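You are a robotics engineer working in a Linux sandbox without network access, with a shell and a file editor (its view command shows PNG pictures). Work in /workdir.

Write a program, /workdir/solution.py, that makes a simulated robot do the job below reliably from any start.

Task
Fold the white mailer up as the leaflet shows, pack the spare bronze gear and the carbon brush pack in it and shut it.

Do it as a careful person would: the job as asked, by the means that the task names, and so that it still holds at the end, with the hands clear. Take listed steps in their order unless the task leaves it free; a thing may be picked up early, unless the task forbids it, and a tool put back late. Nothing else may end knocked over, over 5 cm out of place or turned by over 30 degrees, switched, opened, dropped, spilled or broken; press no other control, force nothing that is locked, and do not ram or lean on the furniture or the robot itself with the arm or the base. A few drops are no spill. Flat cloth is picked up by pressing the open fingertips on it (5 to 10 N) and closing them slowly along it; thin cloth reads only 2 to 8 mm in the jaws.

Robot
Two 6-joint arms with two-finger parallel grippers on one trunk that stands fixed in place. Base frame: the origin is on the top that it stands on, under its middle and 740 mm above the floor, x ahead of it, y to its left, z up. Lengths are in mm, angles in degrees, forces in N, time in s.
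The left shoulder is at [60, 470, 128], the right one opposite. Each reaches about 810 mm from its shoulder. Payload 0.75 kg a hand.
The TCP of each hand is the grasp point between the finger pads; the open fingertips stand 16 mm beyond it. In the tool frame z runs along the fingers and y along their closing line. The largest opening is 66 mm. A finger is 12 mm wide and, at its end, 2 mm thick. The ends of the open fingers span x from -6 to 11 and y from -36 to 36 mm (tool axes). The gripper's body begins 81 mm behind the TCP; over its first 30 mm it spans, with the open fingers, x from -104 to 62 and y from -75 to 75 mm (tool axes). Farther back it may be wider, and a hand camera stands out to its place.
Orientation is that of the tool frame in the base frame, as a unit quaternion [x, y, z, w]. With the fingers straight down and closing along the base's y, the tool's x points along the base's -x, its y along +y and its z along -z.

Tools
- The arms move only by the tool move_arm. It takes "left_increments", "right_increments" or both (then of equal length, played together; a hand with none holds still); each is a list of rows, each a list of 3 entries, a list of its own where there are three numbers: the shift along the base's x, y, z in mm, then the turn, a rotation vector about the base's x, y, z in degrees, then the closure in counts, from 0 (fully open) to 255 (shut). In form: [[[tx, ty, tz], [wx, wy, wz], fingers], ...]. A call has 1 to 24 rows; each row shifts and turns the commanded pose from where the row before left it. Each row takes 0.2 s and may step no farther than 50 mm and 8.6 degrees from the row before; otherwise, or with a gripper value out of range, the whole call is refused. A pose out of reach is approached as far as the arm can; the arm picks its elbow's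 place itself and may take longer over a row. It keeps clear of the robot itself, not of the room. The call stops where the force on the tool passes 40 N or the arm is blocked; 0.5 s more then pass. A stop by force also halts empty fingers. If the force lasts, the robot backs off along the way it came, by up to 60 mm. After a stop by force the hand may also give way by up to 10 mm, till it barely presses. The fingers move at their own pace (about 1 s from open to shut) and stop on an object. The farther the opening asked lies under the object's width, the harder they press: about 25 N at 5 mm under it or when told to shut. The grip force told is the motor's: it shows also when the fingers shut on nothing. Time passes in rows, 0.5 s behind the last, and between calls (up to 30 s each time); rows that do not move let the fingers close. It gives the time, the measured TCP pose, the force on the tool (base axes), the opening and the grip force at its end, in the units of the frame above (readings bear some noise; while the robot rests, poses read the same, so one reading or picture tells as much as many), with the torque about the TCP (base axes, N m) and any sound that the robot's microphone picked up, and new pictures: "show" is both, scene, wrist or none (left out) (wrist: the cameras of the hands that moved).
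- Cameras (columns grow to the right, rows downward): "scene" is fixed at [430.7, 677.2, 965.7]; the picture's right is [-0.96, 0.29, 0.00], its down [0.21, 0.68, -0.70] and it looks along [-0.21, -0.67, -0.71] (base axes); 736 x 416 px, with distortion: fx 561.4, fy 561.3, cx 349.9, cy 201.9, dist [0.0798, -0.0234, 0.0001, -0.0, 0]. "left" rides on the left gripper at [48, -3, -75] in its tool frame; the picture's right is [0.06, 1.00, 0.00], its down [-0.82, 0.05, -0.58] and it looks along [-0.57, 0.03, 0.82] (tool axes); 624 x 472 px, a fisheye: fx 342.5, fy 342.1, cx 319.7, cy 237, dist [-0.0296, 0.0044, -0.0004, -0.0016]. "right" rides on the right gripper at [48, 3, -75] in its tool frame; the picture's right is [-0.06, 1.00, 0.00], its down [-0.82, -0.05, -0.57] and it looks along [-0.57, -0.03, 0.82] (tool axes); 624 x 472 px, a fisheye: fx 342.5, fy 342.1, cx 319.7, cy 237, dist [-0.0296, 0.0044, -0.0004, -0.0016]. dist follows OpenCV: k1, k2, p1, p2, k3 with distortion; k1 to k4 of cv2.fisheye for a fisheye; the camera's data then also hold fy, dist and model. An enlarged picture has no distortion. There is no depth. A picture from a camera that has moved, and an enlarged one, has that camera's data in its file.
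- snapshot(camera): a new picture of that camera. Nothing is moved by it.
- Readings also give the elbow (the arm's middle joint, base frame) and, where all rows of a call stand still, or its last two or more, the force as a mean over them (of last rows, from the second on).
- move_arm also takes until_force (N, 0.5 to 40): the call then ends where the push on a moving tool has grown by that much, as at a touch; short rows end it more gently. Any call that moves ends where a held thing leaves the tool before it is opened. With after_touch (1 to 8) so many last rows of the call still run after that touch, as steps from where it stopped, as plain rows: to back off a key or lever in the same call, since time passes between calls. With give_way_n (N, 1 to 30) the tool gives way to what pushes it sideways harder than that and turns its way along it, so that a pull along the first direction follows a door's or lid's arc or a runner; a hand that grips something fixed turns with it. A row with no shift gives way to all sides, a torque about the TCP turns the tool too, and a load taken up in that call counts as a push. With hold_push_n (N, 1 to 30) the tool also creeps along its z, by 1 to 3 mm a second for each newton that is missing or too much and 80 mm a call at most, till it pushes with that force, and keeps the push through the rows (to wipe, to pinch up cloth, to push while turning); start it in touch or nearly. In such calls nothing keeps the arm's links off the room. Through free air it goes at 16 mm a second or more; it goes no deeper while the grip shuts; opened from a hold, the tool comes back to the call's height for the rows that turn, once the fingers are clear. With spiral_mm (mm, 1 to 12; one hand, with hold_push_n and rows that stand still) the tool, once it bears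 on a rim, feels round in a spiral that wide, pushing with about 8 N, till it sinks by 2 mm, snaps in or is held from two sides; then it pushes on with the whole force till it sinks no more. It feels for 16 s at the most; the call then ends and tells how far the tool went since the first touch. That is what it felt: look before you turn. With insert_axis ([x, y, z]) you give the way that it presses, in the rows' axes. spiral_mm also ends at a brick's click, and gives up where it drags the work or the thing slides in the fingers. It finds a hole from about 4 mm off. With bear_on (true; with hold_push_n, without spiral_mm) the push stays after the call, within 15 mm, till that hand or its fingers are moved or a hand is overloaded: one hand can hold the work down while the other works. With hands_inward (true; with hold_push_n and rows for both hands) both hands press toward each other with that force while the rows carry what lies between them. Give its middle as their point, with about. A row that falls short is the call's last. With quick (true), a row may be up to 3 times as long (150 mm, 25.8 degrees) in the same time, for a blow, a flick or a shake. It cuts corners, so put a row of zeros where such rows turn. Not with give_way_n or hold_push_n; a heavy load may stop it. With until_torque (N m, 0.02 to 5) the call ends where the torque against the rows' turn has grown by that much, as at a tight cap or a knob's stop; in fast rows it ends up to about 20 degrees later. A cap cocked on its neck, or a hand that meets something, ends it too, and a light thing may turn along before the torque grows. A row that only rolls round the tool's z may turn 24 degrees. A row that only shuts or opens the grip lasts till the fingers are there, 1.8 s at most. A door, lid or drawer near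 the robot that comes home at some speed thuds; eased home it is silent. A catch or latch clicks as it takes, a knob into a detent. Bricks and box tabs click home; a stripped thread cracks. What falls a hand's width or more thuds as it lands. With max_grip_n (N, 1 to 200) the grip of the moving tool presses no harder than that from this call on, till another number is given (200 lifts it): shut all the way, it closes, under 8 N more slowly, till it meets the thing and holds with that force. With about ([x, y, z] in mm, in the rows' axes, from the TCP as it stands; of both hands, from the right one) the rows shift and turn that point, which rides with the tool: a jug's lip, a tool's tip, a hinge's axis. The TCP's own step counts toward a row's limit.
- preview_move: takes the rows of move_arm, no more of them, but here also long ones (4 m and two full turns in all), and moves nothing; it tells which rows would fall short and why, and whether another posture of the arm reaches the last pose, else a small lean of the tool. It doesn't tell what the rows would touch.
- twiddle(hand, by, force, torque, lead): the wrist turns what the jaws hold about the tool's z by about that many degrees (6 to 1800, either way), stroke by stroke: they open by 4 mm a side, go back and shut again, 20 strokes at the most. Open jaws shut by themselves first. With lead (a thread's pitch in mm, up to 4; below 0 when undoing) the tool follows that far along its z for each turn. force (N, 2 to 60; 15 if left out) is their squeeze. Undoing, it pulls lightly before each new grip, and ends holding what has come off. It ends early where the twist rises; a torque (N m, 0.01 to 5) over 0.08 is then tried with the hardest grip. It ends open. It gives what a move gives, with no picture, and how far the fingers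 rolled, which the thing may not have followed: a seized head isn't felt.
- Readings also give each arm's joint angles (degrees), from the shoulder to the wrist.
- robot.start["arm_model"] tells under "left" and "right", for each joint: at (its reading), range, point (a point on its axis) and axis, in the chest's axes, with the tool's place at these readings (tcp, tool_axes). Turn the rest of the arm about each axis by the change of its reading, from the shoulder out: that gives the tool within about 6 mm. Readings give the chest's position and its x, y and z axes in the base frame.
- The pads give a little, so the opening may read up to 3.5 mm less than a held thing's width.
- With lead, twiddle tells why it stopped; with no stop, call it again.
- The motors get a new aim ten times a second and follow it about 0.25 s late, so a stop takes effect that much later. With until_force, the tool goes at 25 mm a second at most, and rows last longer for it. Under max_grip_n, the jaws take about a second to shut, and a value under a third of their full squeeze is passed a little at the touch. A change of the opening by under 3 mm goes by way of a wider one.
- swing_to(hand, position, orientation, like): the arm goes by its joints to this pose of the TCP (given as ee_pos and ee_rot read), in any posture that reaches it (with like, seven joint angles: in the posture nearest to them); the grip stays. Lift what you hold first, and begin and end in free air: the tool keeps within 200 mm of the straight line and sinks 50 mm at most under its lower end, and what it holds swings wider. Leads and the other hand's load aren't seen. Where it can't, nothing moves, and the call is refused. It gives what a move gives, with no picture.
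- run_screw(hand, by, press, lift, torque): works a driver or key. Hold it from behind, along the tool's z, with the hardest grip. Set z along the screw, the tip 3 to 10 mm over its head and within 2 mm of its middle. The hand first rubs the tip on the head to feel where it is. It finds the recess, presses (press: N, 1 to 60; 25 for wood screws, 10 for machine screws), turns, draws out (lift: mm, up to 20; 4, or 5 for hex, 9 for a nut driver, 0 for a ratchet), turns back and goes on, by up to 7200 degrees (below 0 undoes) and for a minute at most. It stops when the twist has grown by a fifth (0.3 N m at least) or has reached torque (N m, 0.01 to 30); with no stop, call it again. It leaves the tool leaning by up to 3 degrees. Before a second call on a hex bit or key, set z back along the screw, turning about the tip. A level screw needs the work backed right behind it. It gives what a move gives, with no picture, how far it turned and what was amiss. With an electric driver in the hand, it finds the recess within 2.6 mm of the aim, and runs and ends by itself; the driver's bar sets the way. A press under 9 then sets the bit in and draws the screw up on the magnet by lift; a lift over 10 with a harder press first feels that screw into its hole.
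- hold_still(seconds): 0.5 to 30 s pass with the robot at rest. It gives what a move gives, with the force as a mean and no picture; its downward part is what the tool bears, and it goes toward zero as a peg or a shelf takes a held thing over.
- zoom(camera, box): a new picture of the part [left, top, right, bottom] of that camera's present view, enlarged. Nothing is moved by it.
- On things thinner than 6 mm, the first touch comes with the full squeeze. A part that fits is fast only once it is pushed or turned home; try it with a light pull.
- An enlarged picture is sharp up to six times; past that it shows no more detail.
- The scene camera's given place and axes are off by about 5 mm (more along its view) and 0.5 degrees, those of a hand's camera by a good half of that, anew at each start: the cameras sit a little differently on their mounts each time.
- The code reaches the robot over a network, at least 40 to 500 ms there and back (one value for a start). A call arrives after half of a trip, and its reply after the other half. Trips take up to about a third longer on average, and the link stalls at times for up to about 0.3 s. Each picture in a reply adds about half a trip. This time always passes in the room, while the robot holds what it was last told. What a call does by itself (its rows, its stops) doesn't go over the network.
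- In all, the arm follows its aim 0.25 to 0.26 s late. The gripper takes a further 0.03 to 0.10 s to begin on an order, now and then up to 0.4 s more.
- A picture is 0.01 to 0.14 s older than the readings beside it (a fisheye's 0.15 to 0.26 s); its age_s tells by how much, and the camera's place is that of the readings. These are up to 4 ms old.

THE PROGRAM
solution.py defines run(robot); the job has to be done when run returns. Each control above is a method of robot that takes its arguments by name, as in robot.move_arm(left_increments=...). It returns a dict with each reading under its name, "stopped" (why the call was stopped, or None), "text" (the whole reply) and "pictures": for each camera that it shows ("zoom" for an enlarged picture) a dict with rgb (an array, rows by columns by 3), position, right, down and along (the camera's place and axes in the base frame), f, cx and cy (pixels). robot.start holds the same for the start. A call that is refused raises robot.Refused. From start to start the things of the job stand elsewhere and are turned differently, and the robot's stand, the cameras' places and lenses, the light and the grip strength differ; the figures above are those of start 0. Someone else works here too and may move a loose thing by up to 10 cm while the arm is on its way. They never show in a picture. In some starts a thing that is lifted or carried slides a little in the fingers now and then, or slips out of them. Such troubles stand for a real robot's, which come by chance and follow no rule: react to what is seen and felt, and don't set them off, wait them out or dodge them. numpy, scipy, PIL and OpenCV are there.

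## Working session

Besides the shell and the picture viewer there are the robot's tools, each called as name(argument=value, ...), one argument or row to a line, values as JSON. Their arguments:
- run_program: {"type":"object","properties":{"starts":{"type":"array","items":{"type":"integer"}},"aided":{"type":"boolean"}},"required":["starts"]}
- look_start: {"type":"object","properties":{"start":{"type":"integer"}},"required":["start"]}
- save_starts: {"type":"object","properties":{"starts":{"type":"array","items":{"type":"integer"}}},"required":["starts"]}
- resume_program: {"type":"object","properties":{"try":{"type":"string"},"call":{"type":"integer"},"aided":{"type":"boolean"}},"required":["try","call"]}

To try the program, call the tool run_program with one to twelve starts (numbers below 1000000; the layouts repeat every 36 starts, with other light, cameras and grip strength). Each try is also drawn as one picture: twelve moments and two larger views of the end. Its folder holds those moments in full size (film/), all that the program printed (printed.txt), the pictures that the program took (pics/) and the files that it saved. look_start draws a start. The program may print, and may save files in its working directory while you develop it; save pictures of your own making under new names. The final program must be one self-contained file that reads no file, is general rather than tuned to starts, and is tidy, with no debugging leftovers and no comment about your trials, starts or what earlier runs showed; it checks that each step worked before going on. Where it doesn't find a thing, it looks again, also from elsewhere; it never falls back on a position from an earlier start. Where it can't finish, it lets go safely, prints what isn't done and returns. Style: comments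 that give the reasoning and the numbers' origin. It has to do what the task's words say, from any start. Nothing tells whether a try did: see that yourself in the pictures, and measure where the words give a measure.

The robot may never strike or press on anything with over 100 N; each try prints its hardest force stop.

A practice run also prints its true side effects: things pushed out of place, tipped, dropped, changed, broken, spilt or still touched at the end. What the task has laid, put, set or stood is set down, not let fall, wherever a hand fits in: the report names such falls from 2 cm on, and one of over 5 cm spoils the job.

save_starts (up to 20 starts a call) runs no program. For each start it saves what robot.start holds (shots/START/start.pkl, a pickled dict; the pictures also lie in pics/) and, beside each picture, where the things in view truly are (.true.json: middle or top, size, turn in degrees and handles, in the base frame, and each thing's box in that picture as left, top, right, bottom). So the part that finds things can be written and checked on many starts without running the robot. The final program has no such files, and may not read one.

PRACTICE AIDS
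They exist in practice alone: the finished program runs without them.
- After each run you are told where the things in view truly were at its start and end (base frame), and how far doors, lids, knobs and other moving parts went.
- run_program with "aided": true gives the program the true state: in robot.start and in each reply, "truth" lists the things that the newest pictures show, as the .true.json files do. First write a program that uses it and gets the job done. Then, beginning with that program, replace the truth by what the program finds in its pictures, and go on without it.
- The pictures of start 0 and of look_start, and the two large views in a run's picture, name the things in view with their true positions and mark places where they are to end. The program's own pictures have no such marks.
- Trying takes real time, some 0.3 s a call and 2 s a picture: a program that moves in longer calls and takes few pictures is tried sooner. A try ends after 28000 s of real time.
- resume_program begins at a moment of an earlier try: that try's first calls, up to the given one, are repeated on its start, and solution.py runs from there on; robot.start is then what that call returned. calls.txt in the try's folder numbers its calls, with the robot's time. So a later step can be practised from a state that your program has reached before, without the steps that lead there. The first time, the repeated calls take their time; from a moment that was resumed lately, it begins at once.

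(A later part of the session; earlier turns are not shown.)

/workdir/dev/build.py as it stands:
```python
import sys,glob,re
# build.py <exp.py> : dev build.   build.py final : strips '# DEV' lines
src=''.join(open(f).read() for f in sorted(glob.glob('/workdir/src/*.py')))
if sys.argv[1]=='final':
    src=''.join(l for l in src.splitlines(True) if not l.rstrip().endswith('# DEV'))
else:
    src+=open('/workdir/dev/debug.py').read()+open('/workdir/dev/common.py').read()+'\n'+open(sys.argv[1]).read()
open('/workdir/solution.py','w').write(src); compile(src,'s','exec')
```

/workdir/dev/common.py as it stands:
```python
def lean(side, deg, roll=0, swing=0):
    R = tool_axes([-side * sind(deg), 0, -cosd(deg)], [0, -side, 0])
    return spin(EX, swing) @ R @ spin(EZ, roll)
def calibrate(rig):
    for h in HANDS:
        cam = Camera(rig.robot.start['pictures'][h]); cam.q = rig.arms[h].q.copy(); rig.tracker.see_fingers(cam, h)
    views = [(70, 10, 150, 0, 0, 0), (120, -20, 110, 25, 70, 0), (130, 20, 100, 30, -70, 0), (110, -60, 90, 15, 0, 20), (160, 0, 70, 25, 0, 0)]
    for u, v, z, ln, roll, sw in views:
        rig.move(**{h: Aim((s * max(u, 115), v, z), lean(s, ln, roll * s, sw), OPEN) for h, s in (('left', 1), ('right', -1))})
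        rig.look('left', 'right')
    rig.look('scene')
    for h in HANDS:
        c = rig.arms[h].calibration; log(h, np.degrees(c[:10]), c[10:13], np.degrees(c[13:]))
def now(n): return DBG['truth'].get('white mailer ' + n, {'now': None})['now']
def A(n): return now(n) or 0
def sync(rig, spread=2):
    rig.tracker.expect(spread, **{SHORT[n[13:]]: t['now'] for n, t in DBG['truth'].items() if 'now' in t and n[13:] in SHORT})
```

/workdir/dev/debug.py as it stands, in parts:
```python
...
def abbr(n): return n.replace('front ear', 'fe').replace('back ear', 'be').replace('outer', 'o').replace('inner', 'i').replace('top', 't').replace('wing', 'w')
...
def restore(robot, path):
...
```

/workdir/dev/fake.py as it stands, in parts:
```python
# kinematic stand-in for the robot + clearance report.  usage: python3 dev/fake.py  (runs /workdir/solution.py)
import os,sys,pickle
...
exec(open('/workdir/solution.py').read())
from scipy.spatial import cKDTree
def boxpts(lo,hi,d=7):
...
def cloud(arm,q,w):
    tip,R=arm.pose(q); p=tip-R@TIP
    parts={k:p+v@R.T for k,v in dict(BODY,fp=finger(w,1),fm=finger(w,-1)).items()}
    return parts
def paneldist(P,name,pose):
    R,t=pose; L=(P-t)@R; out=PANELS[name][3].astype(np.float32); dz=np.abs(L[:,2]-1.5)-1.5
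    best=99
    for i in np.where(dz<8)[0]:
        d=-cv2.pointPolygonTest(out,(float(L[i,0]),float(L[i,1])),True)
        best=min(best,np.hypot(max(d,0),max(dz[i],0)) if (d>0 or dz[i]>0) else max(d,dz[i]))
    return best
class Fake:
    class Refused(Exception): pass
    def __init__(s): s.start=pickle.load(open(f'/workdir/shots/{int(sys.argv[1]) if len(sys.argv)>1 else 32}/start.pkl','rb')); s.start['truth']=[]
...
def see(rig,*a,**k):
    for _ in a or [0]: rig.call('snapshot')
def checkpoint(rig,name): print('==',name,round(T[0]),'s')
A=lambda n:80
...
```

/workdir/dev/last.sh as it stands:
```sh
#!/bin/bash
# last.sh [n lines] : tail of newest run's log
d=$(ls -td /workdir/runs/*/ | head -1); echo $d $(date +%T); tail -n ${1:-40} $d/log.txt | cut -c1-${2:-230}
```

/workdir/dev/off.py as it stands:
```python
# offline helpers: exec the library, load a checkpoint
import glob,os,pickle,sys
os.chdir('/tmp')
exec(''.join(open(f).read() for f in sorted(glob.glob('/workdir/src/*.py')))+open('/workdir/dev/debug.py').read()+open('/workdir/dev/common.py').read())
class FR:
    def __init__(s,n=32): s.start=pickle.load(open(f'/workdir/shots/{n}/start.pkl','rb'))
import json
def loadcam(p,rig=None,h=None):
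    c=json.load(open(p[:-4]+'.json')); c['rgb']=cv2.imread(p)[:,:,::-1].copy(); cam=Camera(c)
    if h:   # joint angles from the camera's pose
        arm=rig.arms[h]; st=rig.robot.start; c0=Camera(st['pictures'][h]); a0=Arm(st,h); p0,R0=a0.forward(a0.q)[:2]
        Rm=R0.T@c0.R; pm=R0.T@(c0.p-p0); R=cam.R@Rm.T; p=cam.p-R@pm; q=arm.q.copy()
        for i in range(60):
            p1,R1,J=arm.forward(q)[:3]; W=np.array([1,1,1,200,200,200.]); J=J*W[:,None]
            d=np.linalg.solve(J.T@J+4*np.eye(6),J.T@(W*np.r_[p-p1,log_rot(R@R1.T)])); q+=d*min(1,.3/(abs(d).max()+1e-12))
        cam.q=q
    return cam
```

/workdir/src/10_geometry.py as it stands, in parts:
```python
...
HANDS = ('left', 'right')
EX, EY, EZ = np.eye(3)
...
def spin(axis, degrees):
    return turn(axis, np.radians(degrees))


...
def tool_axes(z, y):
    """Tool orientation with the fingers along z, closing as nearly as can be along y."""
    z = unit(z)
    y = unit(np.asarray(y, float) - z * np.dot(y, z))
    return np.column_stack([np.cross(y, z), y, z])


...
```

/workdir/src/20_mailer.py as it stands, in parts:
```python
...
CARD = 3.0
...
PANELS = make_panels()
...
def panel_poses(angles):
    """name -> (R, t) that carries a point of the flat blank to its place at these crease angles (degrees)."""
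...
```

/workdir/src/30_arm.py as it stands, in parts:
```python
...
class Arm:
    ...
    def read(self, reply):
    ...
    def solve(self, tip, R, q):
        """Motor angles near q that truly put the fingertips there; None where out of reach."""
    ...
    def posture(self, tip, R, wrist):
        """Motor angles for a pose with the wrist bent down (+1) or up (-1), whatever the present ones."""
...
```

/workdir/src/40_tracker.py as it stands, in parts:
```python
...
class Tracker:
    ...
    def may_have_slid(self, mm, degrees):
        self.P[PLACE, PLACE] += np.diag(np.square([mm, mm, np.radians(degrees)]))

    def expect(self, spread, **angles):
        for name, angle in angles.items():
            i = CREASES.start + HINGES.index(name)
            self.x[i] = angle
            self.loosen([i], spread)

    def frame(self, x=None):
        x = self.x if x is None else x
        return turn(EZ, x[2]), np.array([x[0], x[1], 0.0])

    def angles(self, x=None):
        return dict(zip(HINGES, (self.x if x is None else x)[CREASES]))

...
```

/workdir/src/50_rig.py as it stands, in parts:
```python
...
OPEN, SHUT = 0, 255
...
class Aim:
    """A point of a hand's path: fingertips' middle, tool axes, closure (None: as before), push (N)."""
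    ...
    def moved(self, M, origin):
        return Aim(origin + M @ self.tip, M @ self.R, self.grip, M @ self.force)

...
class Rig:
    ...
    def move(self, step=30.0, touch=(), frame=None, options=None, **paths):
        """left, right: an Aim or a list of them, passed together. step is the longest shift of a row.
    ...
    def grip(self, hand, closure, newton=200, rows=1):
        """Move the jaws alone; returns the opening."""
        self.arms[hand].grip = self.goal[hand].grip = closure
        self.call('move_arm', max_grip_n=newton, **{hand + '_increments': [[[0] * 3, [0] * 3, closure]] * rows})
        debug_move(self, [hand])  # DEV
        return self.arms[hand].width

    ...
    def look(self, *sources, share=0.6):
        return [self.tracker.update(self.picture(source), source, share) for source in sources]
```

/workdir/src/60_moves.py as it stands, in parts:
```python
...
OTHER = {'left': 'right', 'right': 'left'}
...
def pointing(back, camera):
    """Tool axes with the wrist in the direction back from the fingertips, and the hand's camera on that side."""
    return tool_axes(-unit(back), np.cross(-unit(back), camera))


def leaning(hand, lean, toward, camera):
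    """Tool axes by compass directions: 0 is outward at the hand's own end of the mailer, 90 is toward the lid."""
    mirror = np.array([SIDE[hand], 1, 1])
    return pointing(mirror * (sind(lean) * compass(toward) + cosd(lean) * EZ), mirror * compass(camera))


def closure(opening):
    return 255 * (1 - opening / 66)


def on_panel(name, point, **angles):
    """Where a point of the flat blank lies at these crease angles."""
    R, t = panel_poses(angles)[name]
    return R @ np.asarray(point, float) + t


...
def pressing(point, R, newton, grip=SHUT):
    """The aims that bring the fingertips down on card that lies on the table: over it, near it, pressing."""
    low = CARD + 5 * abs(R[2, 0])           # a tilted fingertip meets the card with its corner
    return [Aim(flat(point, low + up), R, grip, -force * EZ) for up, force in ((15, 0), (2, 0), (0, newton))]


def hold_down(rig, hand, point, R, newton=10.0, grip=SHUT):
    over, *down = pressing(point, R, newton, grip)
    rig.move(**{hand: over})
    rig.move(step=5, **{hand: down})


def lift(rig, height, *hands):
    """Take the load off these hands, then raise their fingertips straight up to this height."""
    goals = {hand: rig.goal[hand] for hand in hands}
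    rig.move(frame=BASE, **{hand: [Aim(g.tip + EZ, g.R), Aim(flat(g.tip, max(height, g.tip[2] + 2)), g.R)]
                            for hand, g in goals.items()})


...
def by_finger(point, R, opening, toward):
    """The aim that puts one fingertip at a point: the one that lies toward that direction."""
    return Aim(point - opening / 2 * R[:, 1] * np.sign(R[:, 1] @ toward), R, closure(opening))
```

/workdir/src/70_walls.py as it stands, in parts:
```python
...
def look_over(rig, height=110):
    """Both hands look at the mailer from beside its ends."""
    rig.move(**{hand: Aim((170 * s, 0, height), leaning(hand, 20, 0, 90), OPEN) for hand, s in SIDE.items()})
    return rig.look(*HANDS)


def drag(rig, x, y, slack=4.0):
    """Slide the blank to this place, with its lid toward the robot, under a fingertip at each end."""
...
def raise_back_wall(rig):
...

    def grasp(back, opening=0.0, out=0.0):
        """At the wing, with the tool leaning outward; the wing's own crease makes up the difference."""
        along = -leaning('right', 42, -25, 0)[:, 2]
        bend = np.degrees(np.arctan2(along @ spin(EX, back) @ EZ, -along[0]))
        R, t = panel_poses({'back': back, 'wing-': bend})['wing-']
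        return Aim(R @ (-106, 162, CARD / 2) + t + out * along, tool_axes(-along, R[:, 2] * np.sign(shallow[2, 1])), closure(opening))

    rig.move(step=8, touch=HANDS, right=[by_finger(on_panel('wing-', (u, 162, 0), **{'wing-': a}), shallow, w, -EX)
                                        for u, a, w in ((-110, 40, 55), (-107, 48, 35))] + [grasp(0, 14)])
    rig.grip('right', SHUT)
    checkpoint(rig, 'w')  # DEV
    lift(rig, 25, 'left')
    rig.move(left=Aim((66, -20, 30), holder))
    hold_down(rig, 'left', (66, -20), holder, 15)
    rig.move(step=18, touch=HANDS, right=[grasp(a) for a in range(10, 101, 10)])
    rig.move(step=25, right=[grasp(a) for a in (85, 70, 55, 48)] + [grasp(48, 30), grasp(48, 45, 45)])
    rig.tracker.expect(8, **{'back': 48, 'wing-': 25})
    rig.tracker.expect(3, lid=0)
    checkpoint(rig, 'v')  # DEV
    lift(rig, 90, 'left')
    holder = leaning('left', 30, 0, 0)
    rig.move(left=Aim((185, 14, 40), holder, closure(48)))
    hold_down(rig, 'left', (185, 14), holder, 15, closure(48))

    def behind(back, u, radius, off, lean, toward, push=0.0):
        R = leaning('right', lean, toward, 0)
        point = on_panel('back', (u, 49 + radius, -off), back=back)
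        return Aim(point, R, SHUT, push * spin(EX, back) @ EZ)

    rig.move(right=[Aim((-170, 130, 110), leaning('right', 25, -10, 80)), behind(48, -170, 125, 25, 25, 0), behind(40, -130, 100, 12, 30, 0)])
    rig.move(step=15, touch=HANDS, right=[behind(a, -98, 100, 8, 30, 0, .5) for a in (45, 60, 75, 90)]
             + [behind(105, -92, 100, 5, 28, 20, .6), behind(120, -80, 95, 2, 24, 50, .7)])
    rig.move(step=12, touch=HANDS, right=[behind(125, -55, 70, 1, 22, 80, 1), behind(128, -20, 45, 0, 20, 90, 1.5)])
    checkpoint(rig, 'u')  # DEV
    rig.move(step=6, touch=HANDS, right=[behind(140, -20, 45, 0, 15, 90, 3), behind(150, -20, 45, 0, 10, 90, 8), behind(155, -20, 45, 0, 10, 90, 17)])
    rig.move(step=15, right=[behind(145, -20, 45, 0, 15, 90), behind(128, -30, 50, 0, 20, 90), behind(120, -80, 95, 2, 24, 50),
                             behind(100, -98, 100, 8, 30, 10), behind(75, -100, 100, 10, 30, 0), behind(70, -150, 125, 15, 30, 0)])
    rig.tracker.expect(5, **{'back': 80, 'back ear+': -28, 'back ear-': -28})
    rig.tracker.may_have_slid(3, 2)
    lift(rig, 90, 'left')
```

resume_program(
  try="050_start32",
  call=23,
  aided=true,
)

```text
start 32: the program ran to its end; ended at 165 s after 72 calls; force stops 0; side effects: none; picture: runs/053_start32/film.png
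truly, at the start (base frame, mm): white mailer middle [247.0, 25.0, 2.0], turned 93.0 degrees; spare bronze gear middle [277.0, -340.0, 8.0], turned -72.0 degrees; white mailer inside top [243.0, 25.0, 3.0], turned 93.0 degrees; carbon brush pack middle [60.0, -215.0, 9.0], turned 138.0 degrees; white mailer front wall middle [325.0, 29.0, 2.0], turned to 0.0 degrees (shut 90.0, open 0.0); white mailer left front ear middle [329.0, -72.0, 2.0], turned to -0.0 degrees (shut 90.0, open 0.0); white mailer left outer wall middle [253.0, -87.0, 2.0], turned to -0.0 degrees (shut 90.0, open 0.0); white mailer left wall top middle [254.0, -119.0, 2.0], turned to -0.0 degrees (shut 90.0, open 0.0); white mailer back wall middle [169.0, 22.0, 2.0], turned to -0.0 degrees (shut 90.0, open 0.0); white mailer left back ear middle [176.0, -79.0, 2.0], turned to 0.0 degrees (shut 90.0, open 0.0); white mailer left inner wall middle [256.0, -151.0, 2.0], turned to -0.0 degrees (shut 90.0, open 0.0); white mailer right front ear middle [319.0, 130.0, 2.0], turned to -0.0 degrees (shut 90.0, open 0.0); white mailer right outer wall middle [242.0, 138.0, 2.0], turned to -0.0 degrees (shut 90.0, open 0.0); white mailer right back ear middle [166.0, 123.0, 2.0], turned to 0.0 degrees (shut 90.0, open 0.0); white mailer right wall top middle [240.0, 170.0, 2.0], turned to -0.0 degrees (shut 90.0, open 0.0); white mailer lid middle [93.0, 18.0, 2.0], turned to -0.0 degrees (shut 90.0, open 0.0)
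truly, at the end (base frame, mm): white mailer middle [301.0, 3.0, 2.0], turned 90.0 degrees; spare bronze gear middle [277.0, -340.0, 8.0], turned -72.0 degrees; white mailer inside top [297.0, 3.0, 3.0], turned 90.0 degrees; carbon brush pack middle [60.0, -215.0, 9.0], turned 138.0 degrees; white mailer right inner wall middle [300.0, 180.0, 2.0], turned to 0.4 degrees (shut 90.0, open 0.0); white mailer left inner wall middle [302.0, -173.0, 2.0], turned to 0.2 degrees (shut 90.0, open 0.0); white mailer right wall top middle [300.0, 148.0, 2.0], turned to -0.5 degrees (shut 90.0, open 0.0); white mailer left wall top middle [302.0, -141.0, 2.0], turned to -0.1 degrees (shut 90.0, open 0.0); white mailer right front ear middle [361.0, 104.0, 27.0], turned to -15.0 degrees (shut 90.0, open 0.0); white mailer right outer wall middle [300.0, 116.0, 2.0], turned to 0.0 degrees (shut 90.0, open 0.0); white mailer left outer wall middle [302.0, -109.0, 2.0], turned to 0.1 degrees (shut 90.0, open 0.0); white mailer left front ear middle [363.0, -97.0, 27.0], turned to -15.0 degrees (shut 90.0, open 0.0); white mailer right back ear middle [230.0, 104.0, 19.0], turned to -1.3 degrees (shut 90.0, open 0.0); white mailer left back ear middle [232.0, -98.0, 19.0], turned to 0.1 degrees (shut 90.0, open 0.0); white mailer left lid wing middle [179.0, -88.0, 77.0], turned to 26.1 degrees (shut 90.0, open 0.0); white mailer right lid wing middle [171.0, 95.0, 70.0], turned to -1.3 degrees (shut 90.0, open 0.0)
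truly, parts that move: white mailer front wall turns from 90 (shut) to 0 (open) degrees: 0 at the start, 0 to 147.6 on the way, 75.4 at the end; white mailer left front ear turns from 90 (shut) to 0 (open) degrees: -0 at the start, -26.7 to -0 on the way, -15 at the end; white mailer left outer wall turns from 90 (shut) to 0 (open) degrees: -0 at the start, -0 to 0.2 on the way, 0.1 at the end; white mailer left wall top turns from 90 (shut) to 0 (open) degrees: -0 at the start, -0.2 to -0 on the way, -0.1 at the end; white mailer back wall turns from 90 (shut) to 0 (open) degrees: -0 at the start, -0 to 93.2 on the way, 40.5 at the end; white mailer left back ear turns from 90 (shut) to 0 (open) degrees: 0 at the start, 0 to 0.1 on the way, 0.1 at the end; white mailer left inner wall turns from 90 (shut) to 0 (open) degrees: -0 at the start, -0 to 0.2 on the way, 0.2 at the end; white mailer right front ear turns from 90 (shut) to 0 (open) degrees: -0 at the start, -26.7 to -0 on the way, -15 at the end
```

```bash
cd /workdir; dev/last.sh 80 180 | grep -v '^  File\|^    '
```

```text
/workdir/runs/053_start32/ 14:29:54
#25 37s/10 R[-42.4 -81.1  37.4] e[-0.4 -1.  -1.1] F[-11   7   0] L[14.5 34.1 29.6] e[-0.5  1.1 -0.4] F[9 3 3] | M(211,4,2) y90 t0
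#26 38s/11 L[14.9 33.8 17.2] e[-0.1  0.8 -0.8] F[-1  0  4] | M(211,4,2) y90 t0
#27 40s/14 L[17.7 33.6  2. ] e[ 2.7  0.6 -1. ] F[-3 -1 16] | M(211,5,2) y90 t0
#28 41s/15 R[-41.8 -77.4  19.7] e[ 0.2 -0.1 -0.8] F[-2  1  3] | M(211,5,2) y90 t0
#30 match right 194/196 ok (214.7,6.5) y90.2 sd[1.3 1.1]  | M(211,5,2) y90 t0
#31 44s/24 R[-42.2 -77.5   9.1] e[-0.2 -0.1  2. ] F[ 0 -1  8] | M(211,5,2) y90 t0
#32 46s/26 R[-42.4 -74.3   9.3] e[-0.4 -4.   1.2] F[ 17 -13  -3] | M(211,5,2) y90 t0
#33 48s/31 R[-33.8 -51.3  18.9] e[ 8.2 20.   2.8] F[ 2 -1 -7] | M(211,5,2) y90 t0
#34 49s/33 R[-44.1 -82.3  21.7] e[-2.1 -4.   0.6] F[-14   8   0] | M(211,5,2) y90 t0
#36 match right 187/192 ok (214.5,6.4) y90.0 sd[1.3 1.1]  | M(211,5,2) y90 t0
#37 52s/40 R[-40.7 -75.7   9.2] e[1.3 2.6 2.2] F[ 0 -1  9] | M(211,5,2) y90 t0
#38 53s/42 R[-41.5 -73.8   9.6] e[ 0.5 -3.5  1.4] F[ 18 -13  -3] | M(211,5,2) y90 t0 front=1
#39 56s/48 R[-42.6 -72.1  16.5] e[-0.6 -0.8  0.3] F[ 1 -8 -8] | M(210,4,2) y90 t0 front=8
#40 58s/53 R[-39.6 -29.8  55.5] e[ 2.4 15.1 -3.7] F[ 15 -13  -1] | M(209,4,2) y89 t0 front=72
#41 61s/58 R[-36.5 -86.4  25. ] e[ 0.1  1.4 -0.4] F[ 1 -1  4] | M(209,4,2) y89 t0 front=33
#42 63s/62 R[-34.5 -58.5  48.2] e[2.1 5.1 2.5] F[ 15 -13  -5] | M(209,4,2) y89 t0 front=40
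#43 66s/67 R[-34.   14.3  56. ] e[2.6 7.2 1.8] F[ 13 -12  -2] | M(209,4,2) y89 t0 front=134
#44 67s/71 R[-33.1  20.4  46.5] e[ 3.5 -2.2 19. ] F[ 0 -5 30] w63.4 | M(209,4,2) y89 t0 front=148 fe-=-27 fe+=-27
#45 69s/76 R[-36.4 -60.9  90.4] e[ 0.2  2.1 -0.4] F[-12  10  -1] | M(209,4,2) y89 t0 front=76 fe-=-15 fe+=-15
#46 72s/79 L[14.4 32.7 92. ] e[ 0.4 -1.2  2. ] F[-1  1 -8] R[-34.9 -64.1  94.6] e[ 1.7 -1.   1.8] F[12 -9  0] | M(209,3,2) y89 t0 front=76 fe-=-15 fe+=-15
#47 75s/83 L[150.1  -0.  100.6] e[ 0.1 -0.   0.6] F[-9 -4 -2] | M(209,3,2) y89 t0 front=76 fe-=-15 fe+=-15
#48 79s/86 L[168.9   0.1 111.8] e[-1.1  0.1  1.8] F[-2 -1 -6] R[-170.4   -0.3  110.1] e[-0.4 -0.3  0.1] F[ 8 -6  0] | M(209,3,2) y89 t0 front=76 fe-=-15 fe+=-15
#50 match left 240/242 ok (212.2,4.7) y88.8 sd[1.3 1.2] front=76~0 fe+=-15~1 fe-=-28~5 | M(209,3,2) y89 t0 front=76 fe-=-15 fe+=-15
#51 match right 225/228 ok (211.2,4.9) y88.6 sd[1.1 1.1] front=76~0 fe+=-15~1 fe-=-16~1 | M(209,3,2) y89 t0 front=76 fe-=-15 fe+=-15
== checkpoint f call 51
#52 82s/94 L[170.5  18.5  17.5] e[ 0.5 -1.5 -0.5] F[-1 -1  5] R[-171.6   20.5   17.7] e[-1.6  0.5 -0.3] F[ 0 -1  5] | M(209,3,2) y89 t0 fe-=-15 fe+=-15
#53 84s/97 L[171.6  20.9   2.4] e[ 1.6  0.9 -0.6] F[ 4  1 16] R[-171.9   22.1    1.7] e[-1.9  2.1 -1.3] F[-2 -1 16] | M(209,3,2) y89 t0 fe-=-15 fe+=-15
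#54 87s/106 L[171.4 -66.4   2.7] e[-0.4  2.3 -0.3] F[ 6 12 13] R[-169.6  -76.6    2. ] e[-1.5  0.2 -1. ] F[-7  9 10] | M(299,3,2) y90 t0 fe-=-15 fe+=-15
#55 88s/108 L[170.5  23.2  29.8] e[ 0.1  2.3 -0.2] F[ 0  0 -7] R[-170.2   23.7   31.1] e[0.6 1.6 1.1] F[ 0 -1 -7] | M(299,3,2) y90 t0 fe-=-15 fe+=-15
#56 90s/110 L[169.4  -1.1 109.6] e[-0.6 -1.1 -0.4] F[-3  0 -7] R[-170.     0.2  110.1] e[-0.   0.2  0.1] F[ 2 -1 -7] | M(299,3,2) y90 t0 front=75 fe-=-15 fe+=-15
#58 match left 264/268 ok (302.1,3.8) y89.7 sd[1.4 1.1] front=76~0 fe+=-15~1 fe-=-15~1 | M(299,3,2) y90 t0 front=75 fe-=-15 fe+=-15
#59 match right 238/240 ok (301.9,4.0) y89.7 sd[1. 1.] front=76~0 fe+=-15~1 fe-=-15~1 | M(299,3,2) y90 t0 front=75 fe-=-15 fe+=-15
== checkpoint B call 59
#60 94s/118 L[ 71.3 150.3  89.7] e[ 1.3  0.3 -0.3] F[0 1 5] R[-91.9 162.2  67.8] e[ 0.2  0.2 -0.7] F[-9  2  1] | M(299,3,2) y90 t0
#61 95s/120 L[ 50.1 162.4  18.3] e[0.1 0.4 0.3] F[ 0 -1  5] q[36 15 39] | M(299,3,2) y90 t0
#62 97s/124 L[ 52.7 162.    1.5] e[ 2.7 -0.  -1.5] F[ 2 -1 19] q[47 13 27] | M(299,3,2) y90 t0
#63 98s/126 R[-90.3 162.3  19.5] e[ 0.9  0.3 -1. ] F[ 1 -1  4] | M(299,3,2) y90 t0
#65 match right 193/202 ok (299.9,4.1) y89.6 sd[1.1 1.3] front=76~0 fe+=-15~1 fe-=-15~1 | M(299,3,2) y90 t0
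#66 102s/132 R[-91.7 162.    8.6] e[-0.5 -0.   1.6] F[-1 -1 12] | M(299,3,2) y90 t0
#67 103s/135 R[-88.8 161.9   8.4] e[-4.7 -0.1  0.8] F[-16   3   9] | M(299,3,2) y90 t0
#68 106s/139 R[-88.2 162.   13.1] e[-3.1 -0.  -2.5] F[-7  0 -9] | M(299,3,2) y90 t0 w-=6
#69 108s/143 R[-65.8 161.9  50.2] e[-2.6 -0.1 -0.8] F[-18   2  12] | M(299,3,2) y90 t0 w-=58
#70 110s/148 R[-102.8  166.6   24.6] e[-0.5 -0.7 -0.3] F[ 0 -1  5] | M(299,3,2) y90 t0 w-=25
#71 112s/152 R[-79.8 166.9  42. ] e[-0.4 -0.4  0.8] F[ 1 -1 -8] | M(299,3,2) y90 t0 w-=39
#72 114s/155 R[-94.5 162.6  28.8] e[-1.1  0.6  0.7] F[1 1 4] w14.4 | M(299,3,2) y90 t0 w-=45
#73 115s/158 R[-95.6 162.5  27.9] e[-2.2  0.5 -0.2] F[1 0 4] w1.9 | M(299,3,2) y90 t0 w-=51
== checkpoint w call 73
#74 116s/162 L[ 48.8 159.2  25.4] e[-0.9 -0.9  0.4] F[-1  2 -6] q[36 16 40] | M(299,3,2) y90 t0 w-=50
#75 119s/167 L[ 67.1 -19.4  28.8] e[ 1.1  0.6 -1.2] F[8 8 1] | M(299,3,2) y90 t0 front=75 fe+=-15 w-=50
#76 120s/169 L[ 66.8 -20.9  17.3] e[ 0.8 -0.9 -0.7] F[-2 -1  4] | M(299,3,2) y90 t0 front=75 fe+=-15 w-=50
#77 122s/173 L[ 66.7 -19.3   2.5] e[ 0.7  0.7 -0.5] F[-3 -3 21] | M(299,3,2) y90 t0 front=75 fe+=-15 w-=50
#78 127s/184 R[-107.3   21.1  112.9] e[-2.3 -0.1  1.6] F[-10   9   2] w1.9 | M(301,3,3) y91 t1 front=75 back=93 fe+=-15 o+=2 be+=-1 w+=-3 w-=14
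#79 130s/191 R[-121.    92.   137.4] e[ 0.3 -0.5  1. ] F[ 1  0 -8] w45.1 | M(301,4,2) y90 t0 front=75 back=42 fe+=-15 o+=1 be+=-1 w+=-1 w-=27
== checkpoint v call 79
#80 133s/195 L[ 64.8 -19.2  91.2] e[-1.2  0.8  1.2] F[-1 -2 -6] | M(301,3,2) y90 t0 front=75 back=41 fe+=-15 be+=-1 w+=-1 w-=27
#81 136s/199 L[183.6  14.8  40.6] e[-1.4  0.8  0.6] F[-5 -8 -4] w48.0 | M(301,3,2) y90 t0 fe+=-15 be+=-1 w+=-1 w-=27
#82 137s/200 L[186.4  15.8  19.5] e[ 1.4  1.8 -1. ] F[-1 -1  4] w48.0 | M(301,3,2) y90 t0 fe+=-15 be+=-1 w+=-1 w-=27
#83 139s/203 L[186.2  13.8   4.8] e[ 1.2 -0.2 -0.7] F[ 0  0 24] w48.0 | M(301,3,2) y90 t0 fe+=-15 be+=-1 w+=-1 w-=27
#84 144s/211 R[-130.7  134.6   54.8] e[-0.7  0.3 -0.6] F[-7  4  1] | M(301,4,2) y90 t0 fe+=-15 be+=-1 w+=-1 w-=27
#85 148s/218 R[-81.    0.9  85.5] e[-1.  -3.6  0. ] F[-10   3  -2] | M(301,4,2) y90 t0 front=75 fe-=-15 back=40 fe+=-15 be+=-1 w-=26
#86 150s/223 R[-22.5  16.9  37. ] e[-2.5 -5.6 -0.9] F[-12   4  -1] | M(301,4,2) y90 t0 front=75 fe-=-15 back=40 fe+=-15 be+=-1 w-=26
== checkpoint u call 86
#87 152s/226 R[-45.6 -26.3   3.8] e[-25.6 -35.1 -18. ] F[2 1 5] | M(301,4,2) y90 t0 front=75 fe-=-15 back=40 fe+=-15 be+=-1
#88 157s/237 R[-149.2  106.9  113.8] e[ 0.8 -0.3  0.5] F[ 9 -5 -2] | M(301,4,2) y90 t0 fe+=-15 be+=-1 w+=-1 w-=26
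#89 159s/241 L[186.1  11.4  90.6] e[ 1.1 -2.6  0.6] F[-1  0 -7] w48.0 | M(301,3,2) y90 t0 fe+=-15 be+=-1 w+=-1 w-=26
#90 163s/245 L[169.    1.  108.3] e[-1.   1.  -1.7] F[ 7  6 -2] R[-170.3   -0.8  110. ] e[-0.3 -0.8 -0. ] F[-6  7 -2] | M(301,3,2) y90 t0 fe-=-15 fe+=-15 be+=-1 w+=-1 w-=26
#92 match left 218/260 ok (302.7,4.0) y90.3 sd[1.3 1.1] front=76~0 back=80~3 lid=-0~3 fe+=-15~1 be+=-28~5 fe-=-15~0 be-=-28~5 w-=24~7 | M(301,3,2) y90 t0 fe-=-15 fe+=-15 be+=-1 w+=
#93 match right 218/235 ok (302.9,3.9) y90.3 sd[1. 1.] front=75~0 back=80~3 lid=-0~3 fe+=-15~0 be+=-28~5 fe-=-15~0 be-=-28~5 w-=24~7 | M(301,3,2) y90 t0 fe-=-15 fe+=-15 be+=-1 w+=-
#95 see zoom | M(301,3,2) y90 t0 fe-=-15 fe+=-15 be+=-1 w+=-1 w-=26
== checkpoint b call 95
```

```bash
cd /workdir
python3 - <<'E'
s=open('src/70_walls.py').read()
i=s.index("    def grasp(back"); 
s=s[:i]+'''    rig.move(step=8, touch=HANDS, right=[by_finger(on_panel('wing-', (u, 162, 0), **{'wing-': a}), shallow, w, -EX)
                                        for u, a, w in ((-110, 40, 55), (-107, 48, 35))] + [at_wing(0, 14)])
    rig.grip('right', SHUT)
    checkpoint(rig, 'w')  # DEV
    swing_lid(rig)


def at_wing(back, opening=0.0, out=0.0):
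    """The right hand at its wing, leaning outward; the wing's own crease makes up the difference."""
    along = -spin(EX, 0.6 * max(0, back - 100)) @ leaning('right', 42, -25, 0)[:, 2]
    bend = np.degrees(np.arctan2(along @ spin(EX, back) @ EZ, -along[0]))
    R, t = panel_poses({'back': back, 'wing-': bend})['wing-']
    return Aim(R @ (-106, 162, CARD / 2) + t + out * along, tool_axes(-along, R[:, 2]), closure(opening))


def behind_wall(back, u=-66, off=1.0, push=0.0):
    """The right hand's shut fingertips behind the back wall, with the hand kept behind the lid."""
    lean, toward = (np.interp(back, (60, 100, 125, 150), values) for values in ((70, 52, 30, 14), (45, 68, 80, 90)))
    R = pointing(-leaning('right', lean, toward, 0)[:, 2], -EX)
    return Aim(on_panel('back', (u, 96, -off), back=back), R, SHUT, push * spin(EX, back) @ EZ)


def swing_lid(rig):
    holder = leaning('left', 33, 0, 90)
    lift(rig, 25, 'left')
    rig.move(left=Aim((62, -20, 30), holder))
    hold_down(rig, 'left', (62, -20), holder, 15)
    rig.move(step=18, touch=HANDS, right=[at_wing(a) for a in (*range(10, 101, 10), 85, 70, 55, 45)])
    lift(rig, 40, 'left')
    holder = leaning('left', 30, 0, 0)
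    rig.move(left=[Aim((140, 0, 50), leaning('left', 33, 0, 80)), Aim((185, 14, 35), holder, closure(50))])
    hold_down(rig, 'left', (185, 14), holder, 16, closure(50))
    rig.move(step=18, touch=HANDS, right=[at_wing(a) for a in range(55, 146, 10)])
    rig.move(step=25, right=[at_wing(a) for a in (130, 115, 100, 85, 70)] + [at_wing(70, 30), at_wing(70, 45, 50)])
    rig.tracker.expect(6, **{'back': 67, 'wing-': 15})
    rig.tracker.expect(4, lid=0)
    rig.tracker.may_have_slid(3, 1.5)
    checkpoint(rig, 'v')  # DEV
    rig.move(right=[Aim((-190, 70, 130), leaning('right', 15, 0, 90)), Aim((-190, 80, 110), leaning('right', 15, 90, 10), OPEN)])
    rig.look('right')
    rig.move(right=[behind_wall(110, -190, 50), behind_wall(80, -180, 30), behind_wall(60, -160, 14), behind_wall(60, -66, 12)])
    rig.move(step=10, touch=HANDS, right=[behind_wall(a, push=min(1.5, (a - 60) / 30)) for a in range(65, 136, 10)])
    checkpoint(rig, 'u')  # DEV
    rig.move(step=6, touch=HANDS, right=[behind_wall(a, push=f) for a, f in ((143, 4), (149, 10), (153, 19))])
    rig.move(step=15, right=[behind_wall(a) for a in (148, 135, 120, 105, 90, 75)] + [behind_wall(72, -170, 15)])
    rig.tracker.expect(5, **{'back': 78, 'back ear+': -22, 'back ear-': -22})
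    rig.tracker.may_have_slid(3, 2)
    rig.move(right=[behind_wall(110, -190, 50), Aim((-190, 80, 110), leaning('right', 15, 90, 10))])
    lift(rig, 90, 'left')
'''
open('src/70_walls.py','w').write(s)
f=open('dev/fake.py').read()
i=f.index('from scipy'); j=f.index('class Fake')
open('dev/clear.py','w').write("# exec after off.py: check(rig,hand,[(aim,angles)...]) prints joint angles and the nearest panel per hand part\n"+f[i:j]+'''
def check(rig,hand,items,other=None,fing=True):
    arm=rig.arms[hand]; M,o=rig.tracker.frame(); q=arm.aim.copy(); last=rig.goal[hand]
    for aim,ang in items:
        a=aim.moved(M,o)
        for t in np.linspace(0,1,12)[1:]:
            b=last.toward(a,t); q2=arm.solve(b.tip,b.R,q)
            if q2 is None: print('UNREACHABLE',np.round(aim.tip),np.degrees(q)); return
            q=q2
        last=a; C=cloud(arm,q,66*(1-(aim.grip or 0)/255)); out=[]
        poses={k:(M@R,M@t+o) for k,(R,t) in panel_poses(dict(rig.tracker.angles(),**ang)).items()}
        for k,P in C.items():
            if k[0]=='f': 
                if not fing: continue
                P=P[np.linalg.norm(P-a.tip,axis=1)>18]
            d,n=min((paneldist(P,n,poses[n]),abbr(n)) for n in PANELS)
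            if P[:,2].min()<min(d,25): d,n=P[:,2].min(),'table'
            if d<(25 if n=='table' else 12): out.append(f'{k}-{n} {d:.0f}')
            m=(np.hypot(P[:,0],P[:,1])-np.where(P[:,2]<70,45,25)).min()
            if m<25: out.append(f'{k}-mast {m:.0f}')
        if other is not None:
            oa=rig.arms[OTHER[hand]]; g=other.moved(M,o); D=cloud(oa,oa.posture(g.tip,g.R,1),66*(1-(other.grip or 0)/255))
            d=cKDTree(np.vstack(list(D.values()))).query(np.vstack(list(C.values())))[0].min()
            if d<30: out.append(f'HANDS {d:.0f}')
        print({abbr(k):round(v) for k,v in ang.items()},np.round(aim.tip).astype(int),np.degrees(q).astype(int),', '.join(out))
''')
E
cat > /tmp/t.py <<'E'
exec(open('/workdir/dev/off.py').read()); exec(open('/workdir/dev/clear.py').read())
rig=restore(FR(32),'/workdir/runs/053_start32/ck_w.pkl')
H=pressing((185,14),leaning('left',30,0,0),16,closure(50))[2]
W=lambda a,w=15:{'back':a,'wing-':w}
it=[(at_wing(a),W(a,max(-7,50-a*.4))) for a in (45,100,125,145,70)]
it+=[(Aim((-190, 70, 130), leaning('right', 15, 0, 90)),W(67)),(Aim((-190, 80, 110), leaning('right', 15, 90, 10), OPEN),W(67))]
it+=[(x,W(67)) for x in (behind_wall(110, -190, 50), behind_wall(80, -180, 30), behind_wall(60, -160, 14),behind_wall(60, -110, 13), behind_wall(60, -66, 12))]
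it+=[(behind_wall(a),W(a)) for a in (65,80,95,110,125,140,153)]
check(rig,'right',it,H)
E
python3 /tmp/t.py
```

```text
{'back': 45, 'w-': 32} [-94 110 100] [ 53   1 122  51  48  40] fm-w- 6
{'back': 100, 'w-': 10} [-105   21  111] [ 40   8 110  47  59  94] fp-w- 2, fm-w- -0
{'back': 125, 'w-': 0} [-106  -16   94] [ 34  21  98  51  74 112] fp-w- 0, fm-w- -0
{'back': 145, 'w-': -7} [-106  -40   71] [ 30  33  88  54  84 128] fp-w- -0, fm-w- 1
{'back': 70, 'w-': 22} [-98  67 115] [ 46   3 116  48  55  60] fm-w- 4
{'back': 67, 'w-': 15} [-190   70  130] [ 53 -11 119   8  60  49] 
{'back': 67, 'w-': 15} [-190   80  110] [ 70  -5 118 -17  64  -3] 
{'back': 67, 'w-': 15} [-190   81   63] [ 86  -5 139 -63  47  37] 
{'back': 67, 'w-': 15} [-180   88   42] [  92    3  153 -108   52   82] rail-table 16
{'back': 67, 'w-': 15} [-160   86   34] [  87   13  156 -136   64  102] rail-table -9
{'back': 67, 'w-': 15} [-110   85   35] [  88   16  146 -133   60   96] rail-table -8
{'back': 67, 'w-': 15} [-66  84  35] [  88   20  137 -130   56   91] rail-table -8
{'back': 65, 'w-': 15} [-66  71  43] [  86   17  135 -125   52   85] rail-table 4, fp-be- 5, fm-be- 1
{'back': 80, 'w-': 15} [-66  60  47] [  86   15  129 -104   46   68] rail-table 21, fp-be- 8, fm-back 3
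{'back': 95, 'w-': 15} [-66  47  49] [ 84  16 121 -84  46  50] fm-back 6
{'back': 110, 'w-': 15} [-66  35  47] [ 80  17 112 -61  46  28] 
{'back': 125, 'w-': 15} [-66  24  41] [ 74  19 103 -38  50   5] 
{'back': 140, 'w-': 15} [-66  15  34] [ 70  22  96 -24  55  -7] 
{'back': 153, 'w-': 15} [-66   8  25] [ 66  25  92 -16  58 -15] 
```

```bash
cd /workdir; python3 - <<'E'
s=open('src/70_walls.py').read()
s=s.replace("""    lean, toward = (np.interp(back, (60, 100, 125, 150), values) for values in ((70, 52, 30, 14), (45, 68, 80, 90)))
""","""    lean, toward, v = (np.interp(back, (60, 100, 125, 150), values)
                       for values in ((64, 48, 30, 14), (48, 68, 80, 90), (128, 116, 97, 96)))
""")
s=s.replace("(u, 96, -off), back=back)","(u, v, -off), back=back)").replace("def behind_wall(back, u=-66,","def behind_wall(back, u=-60,").replace("behind_wall(60, -66, 12)","behind_wall(60, -60, 10)").replace("behind_wall(60, -160, 14)","behind_wall(60, -160, 10)")
open('src/70_walls.py','w').write(s)
E
sed -i 's/-66, 12/-60, 10/; s/-160, 14/-160, 10/; s/-110, 13/-110, 10/' /tmp/t.py; python3 /tmp/t.py | tail -13
cat > dev/e21.py <<'E'
@guarded
def run(robot):
    rig = restore(robot, '/workdir/runs/053_start32/ck_w.pkl'); tr = rig.tracker
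    swing_lid(rig); look_over(rig); see(rig, 'zoom'); checkpoint(rig, 'b')
    if A('back wall') and A('back wall') < 60: return
    drag(rig, 215, 5); checkpoint(rig, 'F')
E
python3 dev/build.py dev/e21.py; python3 dev/fake.py | tail
```

```text
{'back': 67, 'w-': 15} [-190   80  110] [ 70  -5 118 -17  64  -3] 
{'back': 67, 'w-': 15} [-190   77   75] [ 84  -7 137 -57  47  29] 
{'back': 67, 'w-': 15} [-180   93   68] [ 92  -5 149 -92  47  64] 
{'back': 67, 'w-': 15} [-160   98   64] [  91    0  153 -117   50   85] 
{'back': 67, 'w-': 15} [-110   98   64] [  91    5  143 -114   49   81] 
{'back': 67, 'w-': 15} [-60  98  64] [  91   12  133 -111   47   75] 
{'back': 65, 'w-': 15} [-60  84  71] [  88   10  131 -105   45   69] fp-w- 7, fm-w- -1
{'back': 80, 'w-': 15} [-60  64  73] [ 86  11 124 -88  43  52] fp-lid 9, fm-w- 2
{'back': 95, 'w-': 15} [-60  46  70] [ 83  13 117 -72  45  37] fm-w- 6
{'back': 110, 'w-': 15} [-60  31  58] [ 79  16 109 -54  47  21] 
{'back': 125, 'w-': 15} [-60  24  42] [ 74  20 101 -37  51   5] 
{'back': 140, 'w-': 15} [-60  14  34] [ 70  23  94 -24  56  -7] 
{'back': 153, 'w-': 15} [-60   8  25] [ 67  26  90 -16  59 -15] 
== v 36 s
#89  r rail-lid -1, r rail-flap -1, r rail-w- -1, r cam-w- -1, r d405-flap -1, r wrist-flap -1, r d405-lid -1, r wrist-lid -0, r wrist-w- -0
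== u 50 s
#90  r rail-lid -1, r rail-w- -1, r wrist-w- 5
#91  r rail-lid -1, r rail-w- -1, r wrist-lid -0, r wrist-flap -1, r wrist-w- -0, r cam-w- -1, r d405-flap -1, r rail-flap -1, r d405-lid -1
== b 68 s
#100  r rail-w- 1, l rail-w+ -1
== F 80 s
time 80
```

resume_program(
  try="053_start32",
  call=73,
  aided=true,
)

```text
start 32: the program ran to its end; ended at 191 s after 35 calls; force stops 0; side effects: none; picture: runs/054_start32/film.png
truly, at the start (base frame, mm): white mailer middle [247.0, 25.0, 2.0], turned 93.0 degrees; spare bronze gear middle [277.0, -340.0, 8.0], turned -72.0 degrees; white mailer inside top [243.0, 25.0, 3.0], turned 93.0 degrees; carbon brush pack middle [60.0, -215.0, 9.0], turned 138.0 degrees; white mailer front wall middle [325.0, 29.0, 2.0], turned to 0.0 degrees (shut 90.0, open 0.0); white mailer left front ear middle [329.0, -72.0, 2.0], turned to -0.0 degrees (shut 90.0, open 0.0); white mailer left outer wall middle [253.0, -87.0, 2.0], turned to -0.0 degrees (shut 90.0, open 0.0); white mailer left wall top middle [254.0, -119.0, 2.0], turned to -0.0 degrees (shut 90.0, open 0.0); white mailer back wall middle [169.0, 22.0, 2.0], turned to -0.0 degrees (shut 90.0, open 0.0); white mailer left back ear middle [176.0, -79.0, 2.0], turned to 0.0 degrees (shut 90.0, open 0.0); white mailer left inner wall middle [256.0, -151.0, 2.0], turned to -0.0 degrees (shut 90.0, open 0.0); white mailer right front ear middle [319.0, 130.0, 2.0], turned to -0.0 degrees (shut 90.0, open 0.0); white mailer right outer wall middle [242.0, 138.0, 2.0], turned to -0.0 degrees (shut 90.0, open 0.0); white mailer right back ear middle [166.0, 123.0, 2.0], turned to 0.0 degrees (shut 90.0, open 0.0); white mailer right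 wall top middle [240.0, 170.0, 2.0], turned to -0.0 degrees (shut 90.0, open 0.0); white mailer lid middle [93.0, 18.0, 2.0], turned to -0.0 degrees (shut 90.0, open 0.0)
truly, at the end (base frame, mm): white mailer middle [217.0, 4.0, 2.0], turned 91.0 degrees; spare bronze gear middle [277.0, -340.0, 8.0], turned -72.0 degrees; white mailer inside top [213.0, 4.0, 3.0], turned 91.0 degrees; carbon brush pack middle [60.0, -215.0, 9.0], turned 138.0 degrees; white mailer left lid wing middle [149.0, -90.0, 105.0], turned to 9.2 degrees (shut 90.0, open 0.0); white mailer right lid wing middle [142.0, 96.0, 104.0], turned to -1.3 degrees (shut 90.0, open 0.0); white mailer left inner wall middle [221.0, -172.0, 2.0], turned to 0.1 degrees (shut 90.0, open 0.0); white mailer right inner wall middle [214.0, 180.0, 2.0], turned to 0.1 degrees (shut 90.0, open 0.0); white mailer left wall top middle [220.0, -141.0, 2.0], turned to -0.1 degrees (shut 90.0, open 0.0); white mailer right wall top middle [215.0, 149.0, 2.0], turned to -0.1 degrees (shut 90.0, open 0.0); white mailer left back ear middle [161.0, -98.0, 28.0], turned to -8.1 degrees (shut 90.0, open 0.0); white mailer right back ear middle [157.0, 104.0, 28.0], turned to -8.1 degrees (shut 90.0, open 0.0); white mailer left outer wall middle [219.0, -108.0, 2.0], turned to 0.0 degrees (shut 90.0, open 0.0); white mailer right outer wall middle [215.0, 117.0, 2.0], turned to 0.0 degrees (shut 90.0, open 0.0); white mailer left front ear middle [281.0, -95.0, 27.0], turned to -15.0 degrees (shut 90.0, open 0.0); white mailer right front ear middle [277.0, 106.0, 27.0], turned to -15.0 degrees (shut 90.0, open 0.0)
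truly, parts that move: white mailer front wall turns from 90 (shut) to 0 (open) degrees: 0 at the start, 0 to 147.6 on the way, 75.3 at the end; white mailer left front ear turns from 90 (shut) to 0 (open) degrees: -0 at the start, -26.7 to -0 on the way, -15 at the end; white mailer left outer wall turns from 90 (shut) to 0 (open) degrees: -0 at the start, -0 to 1.4 on the way, 0 at the end; white mailer left wall top turns from 90 (shut) to 0 (open) degrees: -0 at the start, -0.2 to 0.1 on the way, -0.1 at the end; white mailer back wall turns from 90 (shut) to 0 (open) degrees: -0 at the start, -0 to 146.3 on the way, 76.6 at the end; white mailer left back ear turns from 90 (shut) to 0 (open) degrees: 0 at the start, -17.7 to 0.1 on the way, -8.1 at the end; white mailer left inner wall turns from 90 (shut) to 0 (open) degrees: -0 at the start, -0 to 0.2 on the way, 0.1 at the end; white mailer right front ear turns from 90 (shut) to 0 (open) degrees: -0 at the start, -26.7 to -0 on the way, -15 at the end
```

```bash
cd /workdir; dev/last.sh 80 190 | grep -v '^  File\|^    '
```

```text
/workdir/runs/054_start32/ 15:05:21
#74 116s/144 L[ 49.  160.2  24.9] e[-0.7  0.1 -0.1] F[-1  1 -7] q[36 16 39] | M(299,3,2) y90 t0 w-=50
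#75 119s/148 L[ 63.4 -19.7  28.9] e[ 1.4  0.3 -1.1] F[7 8 1] | M(299,3,2) y90 t0 front=75 fe+=-15 w-=50
#76 120s/150 L[ 62.7 -20.9  17.1] e[ 0.7 -0.9 -0.9] F[2 1 5] | M(299,3,2) y90 t0 front=75 fe+=-15 w-=50
#77 122s/154 L[ 62.6 -18.8   2.5] e[ 0.6  1.2 -0.5] F[-2 -2 20] | M(299,3,2) y90 t0 front=75 fe+=-15 w-=50
#79 129s/171 R[-96.  103.3 100. ] e[-2.3 -6.9 -0.1] F[ 7 -9 -3] w1.9 | M(300,4,2) y90 t0 front=75 back=43 fe+=-15 o+=1 lid=5 w-=49
#80 131s/176 L[ 60.8 -18.9  40.1] e[-1.2  1.1  0.1] F[ 0 -1 -7] | M(290,13,2) y93 t1 front=75 back=43 fe+=-15 lid=4 w-=47
#81 135s/184 L[185.3  13.1  35.9] e[ 0.3 -0.9  0.9] F[-6 -8 -3] w49.9 | M(289,13,2) y93 t1 back=43 fe+=-15 lid=3 w+=-1 w-=46
#82 136s/186 L[185.5  14.6  20.1] e[ 0.5  0.6 -0.4] F[-1 -1  5] w49.9 | M(289,13,2) y93 t1 back=43 fe+=-15 lid=3 w+=-1 w-=46
#83 138s/190 L[186.  15.   5.] e[ 1.   1.  -0.5] F[-2 -2 19] w49.9 | M(289,13,3) y93 t1 back=43 fe+=-15 lid=3 w-=46
#84 143s/202 R[-99.8 -34.1  75.6] e[5.7 6.3 4.8] F[-4 10  4] w1.9 | M(290,13,4) y94 t1 fe-=-15 o-=1 be-=-3 fe+=-15 o+=-5 be+=-2 t+=1 i+=2 w+=-1 w-=-10
#85 148s/212 R[-128.6   50.8  154.1] e[-0.6 -1.7  1.6] F[ 2 -3 -5] w45.1 | M(290,13,2) y94 t0 be-=-1 fe+=-15 be+=-1 lid=1 w+=-1 w-=9
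== checkpoint v call 85
#86 153s/222 R[-189.8   80.7  109.5] e[ 0.2  0.7 -0.5] F[0 0 0] | M(290,13,2) y94 t0 front=75 be-=-1 fe+=-15 be+=-1 w+=-1 w-=9
#88 match right 209/223 ok (293.0,12.6) y93.3 sd[1.2 1.3] front=76~0 back=67~3 lid=0~4 fe+=-15~1 fe-=-15~0 w-=12~4 | M(290,13,2) y94 t0 front=75 be-=-1 fe+=-15 be+=-1 w+=-1 w-=9
#89 159s/234 R[-59.8  98.8  64.4] e[0.2 0.3 0.2] F[-7 -1  3] | M(290,13,2) y94 t0 back=67 be-=-1 fe+=-15 be+=-1 lid=1 w+=-1 w-=9
#90 162s/243 R[-61.7  12.4  39.9] e[-1.7 -4.7  3. ] F[-9  5  4] | M(290,13,2) y94 t0 fe-=-15 back=137 be-=-2 fe+=-15 be+=-2 lid=1 w-=9
== checkpoint u call 90
#91 164s/247 R[-60.7   1.7  32.4] e[-0.7 -6.5  7.4] F[-10  17  28] | M(293,14,2) y95 t0 front=75 fe-=-15 back=146 be-=-18 be+=-18 lid=1 w-=9
#92 170s/258 R[-170.    89.8   68.3] e[0.  1.8 0.2] F[ 9 -1 -6] | M(293,14,2) y95 t0 be-=-8 fe+=-15 be+=-8 w+=-1 w-=9
#93 172s/262 R[-190.1   78.5  110.4] e[-0.1 -1.5  0.4] F[-8  3 -2] | M(293,14,2) y95 t0 front=75 be-=-8 fe+=-15 be+=-8 w+=-1 w-=9
#94 175s/264 L[174.5  -3.2  92.1] e[-2.   1.1  2.1] F[-2  0 -8] w49.9 | M(293,13,2) y95 t0 be-=-8 fe+=-15 be+=-8 w+=-1 w-=9
#95 178s/267 L[170.7  -0.9 108.2] e[ 0.7 -0.9 -1.8] F[ 6  6 -2] R[-169.6    0.1  109.2] e[ 0.4  0.1 -0.8] F[ 1 -1  4] | M(293,13,2) y95 t0 fe-=-15 be-=-8 fe+=-15 be+=-8 w+=-1 w-=9
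#97 match left 229/261 ok (294.3,14.2) y94.6 sd[1.3 1.1] front=75~0 back=80~1 lid=-0~3 fe+=-15~0 be+=-19~2 fe-=-15~0 be-=-22~5 w-=11~2 | M(293,13,2) y95 t0 fe-=-15 be-=-8 fe+=-15 be+=-8 w+=-
#98 match right 223/241 ok (294.7,14.2) y94.6 sd[1. 1.] front=75~0 back=80~1 lid=-0~3 fe+=-15~0 be+=-19~2 fe-=-15~0 be-=-23~4 w-=11~2 | M(293,13,2) y95 t0 fe-=-15 be-=-8 fe+=-15 be+=-8 w+=-1
#100 see zoom | M(293,13,2) y95 t0 fe-=-15 be-=-8 fe+=-15 be+=-8 w+=-1 w-=9
== checkpoint b call 100
#101 182s/276 L[170.7  19.1  18.9] e[ 0.7 -0.9  0.9] F[ 0 -1  5] R[-171.1   20.7   18.1] e[-1.1  0.7  0.1] F[ 1 -2  5] | M(293,13,2) y95 t0 fe-=-15 be-=-8 fe+=-15 be+=-8 w+=-1 w-=9
#102 184s/278 L[171.   20.8   2.2] e[ 1.   0.8 -0.8] F[-3 -2 14] R[-170.    22.2    2.5] e[-0.   2.2 -0.5] F[-3  2 14] | M(293,13,2) y95 t0 fe-=-15 be-=-8 fe+=-15 be+=-8 w+=-1 w-=9
#103 187s/284 L[170.8  89.8   2.4] e[ 2.6  3.4 -0.6] F[-4 -6  2] R[-173.1  116.1    2.5] e[-2.5  2.3 -0.5] F[ 5 -8  5] | M(219,4,2) y91 t0 fe-=-15 back=77 be-=-8 fe+=-15 be+=-8 w+=-1 w-=9
#104 188s/286 L[171.5  19.7  30.8] e[-1.4 -1.1  0.8] F[ 0 -1 -9] R[-172.8   20.9   31.1] e[-0.8 -1.3  1.1] F[ 0  1 -8] | M(217,4,2) y91 t0 fe-=-15 back=77 be-=-8 fe+=-15 be+=-8 w+=-1 w-=9
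#105 190s/287 L[170.7   2.2 111.2] e[0.7 2.2 1.2] F[-1  0 -7] R[-168.9   -0.1  110.4] e[ 1.1 -0.1  0.4] F[ 2 -1 -7] | M(217,4,2) y91 t0 fe-=-15 be-=-8 fe+=-15 be+=-8 w+=-1 w-=9
#107 match left 225/283 ok (218.9,4.9) y90.9 sd[1.2 1. ] front=75~0 back=80~0 lid=-1~3 fe+=-15~0 be+=-19~1 fe-=-15~0 be-=-23~4 w-=11~2 | M(217,4,2) y91 t0 fe-=-15 be-=-8 fe+=-15 be+=-8 w+=-1
#108 match right 219/236 ok (218.9,4.9) y90.9 sd[0.9 1. ] front=75~0 back=80~0 lid=-0~3 fe+=-15~0 be+=-19~1 fe-=-15~0 be-=-22~3 w-=11~2 | M(217,4,2) y91 t0 fe-=-15 be-=-8 fe+=-15 be+=-8 w+=-
== checkpoint F call 108
```

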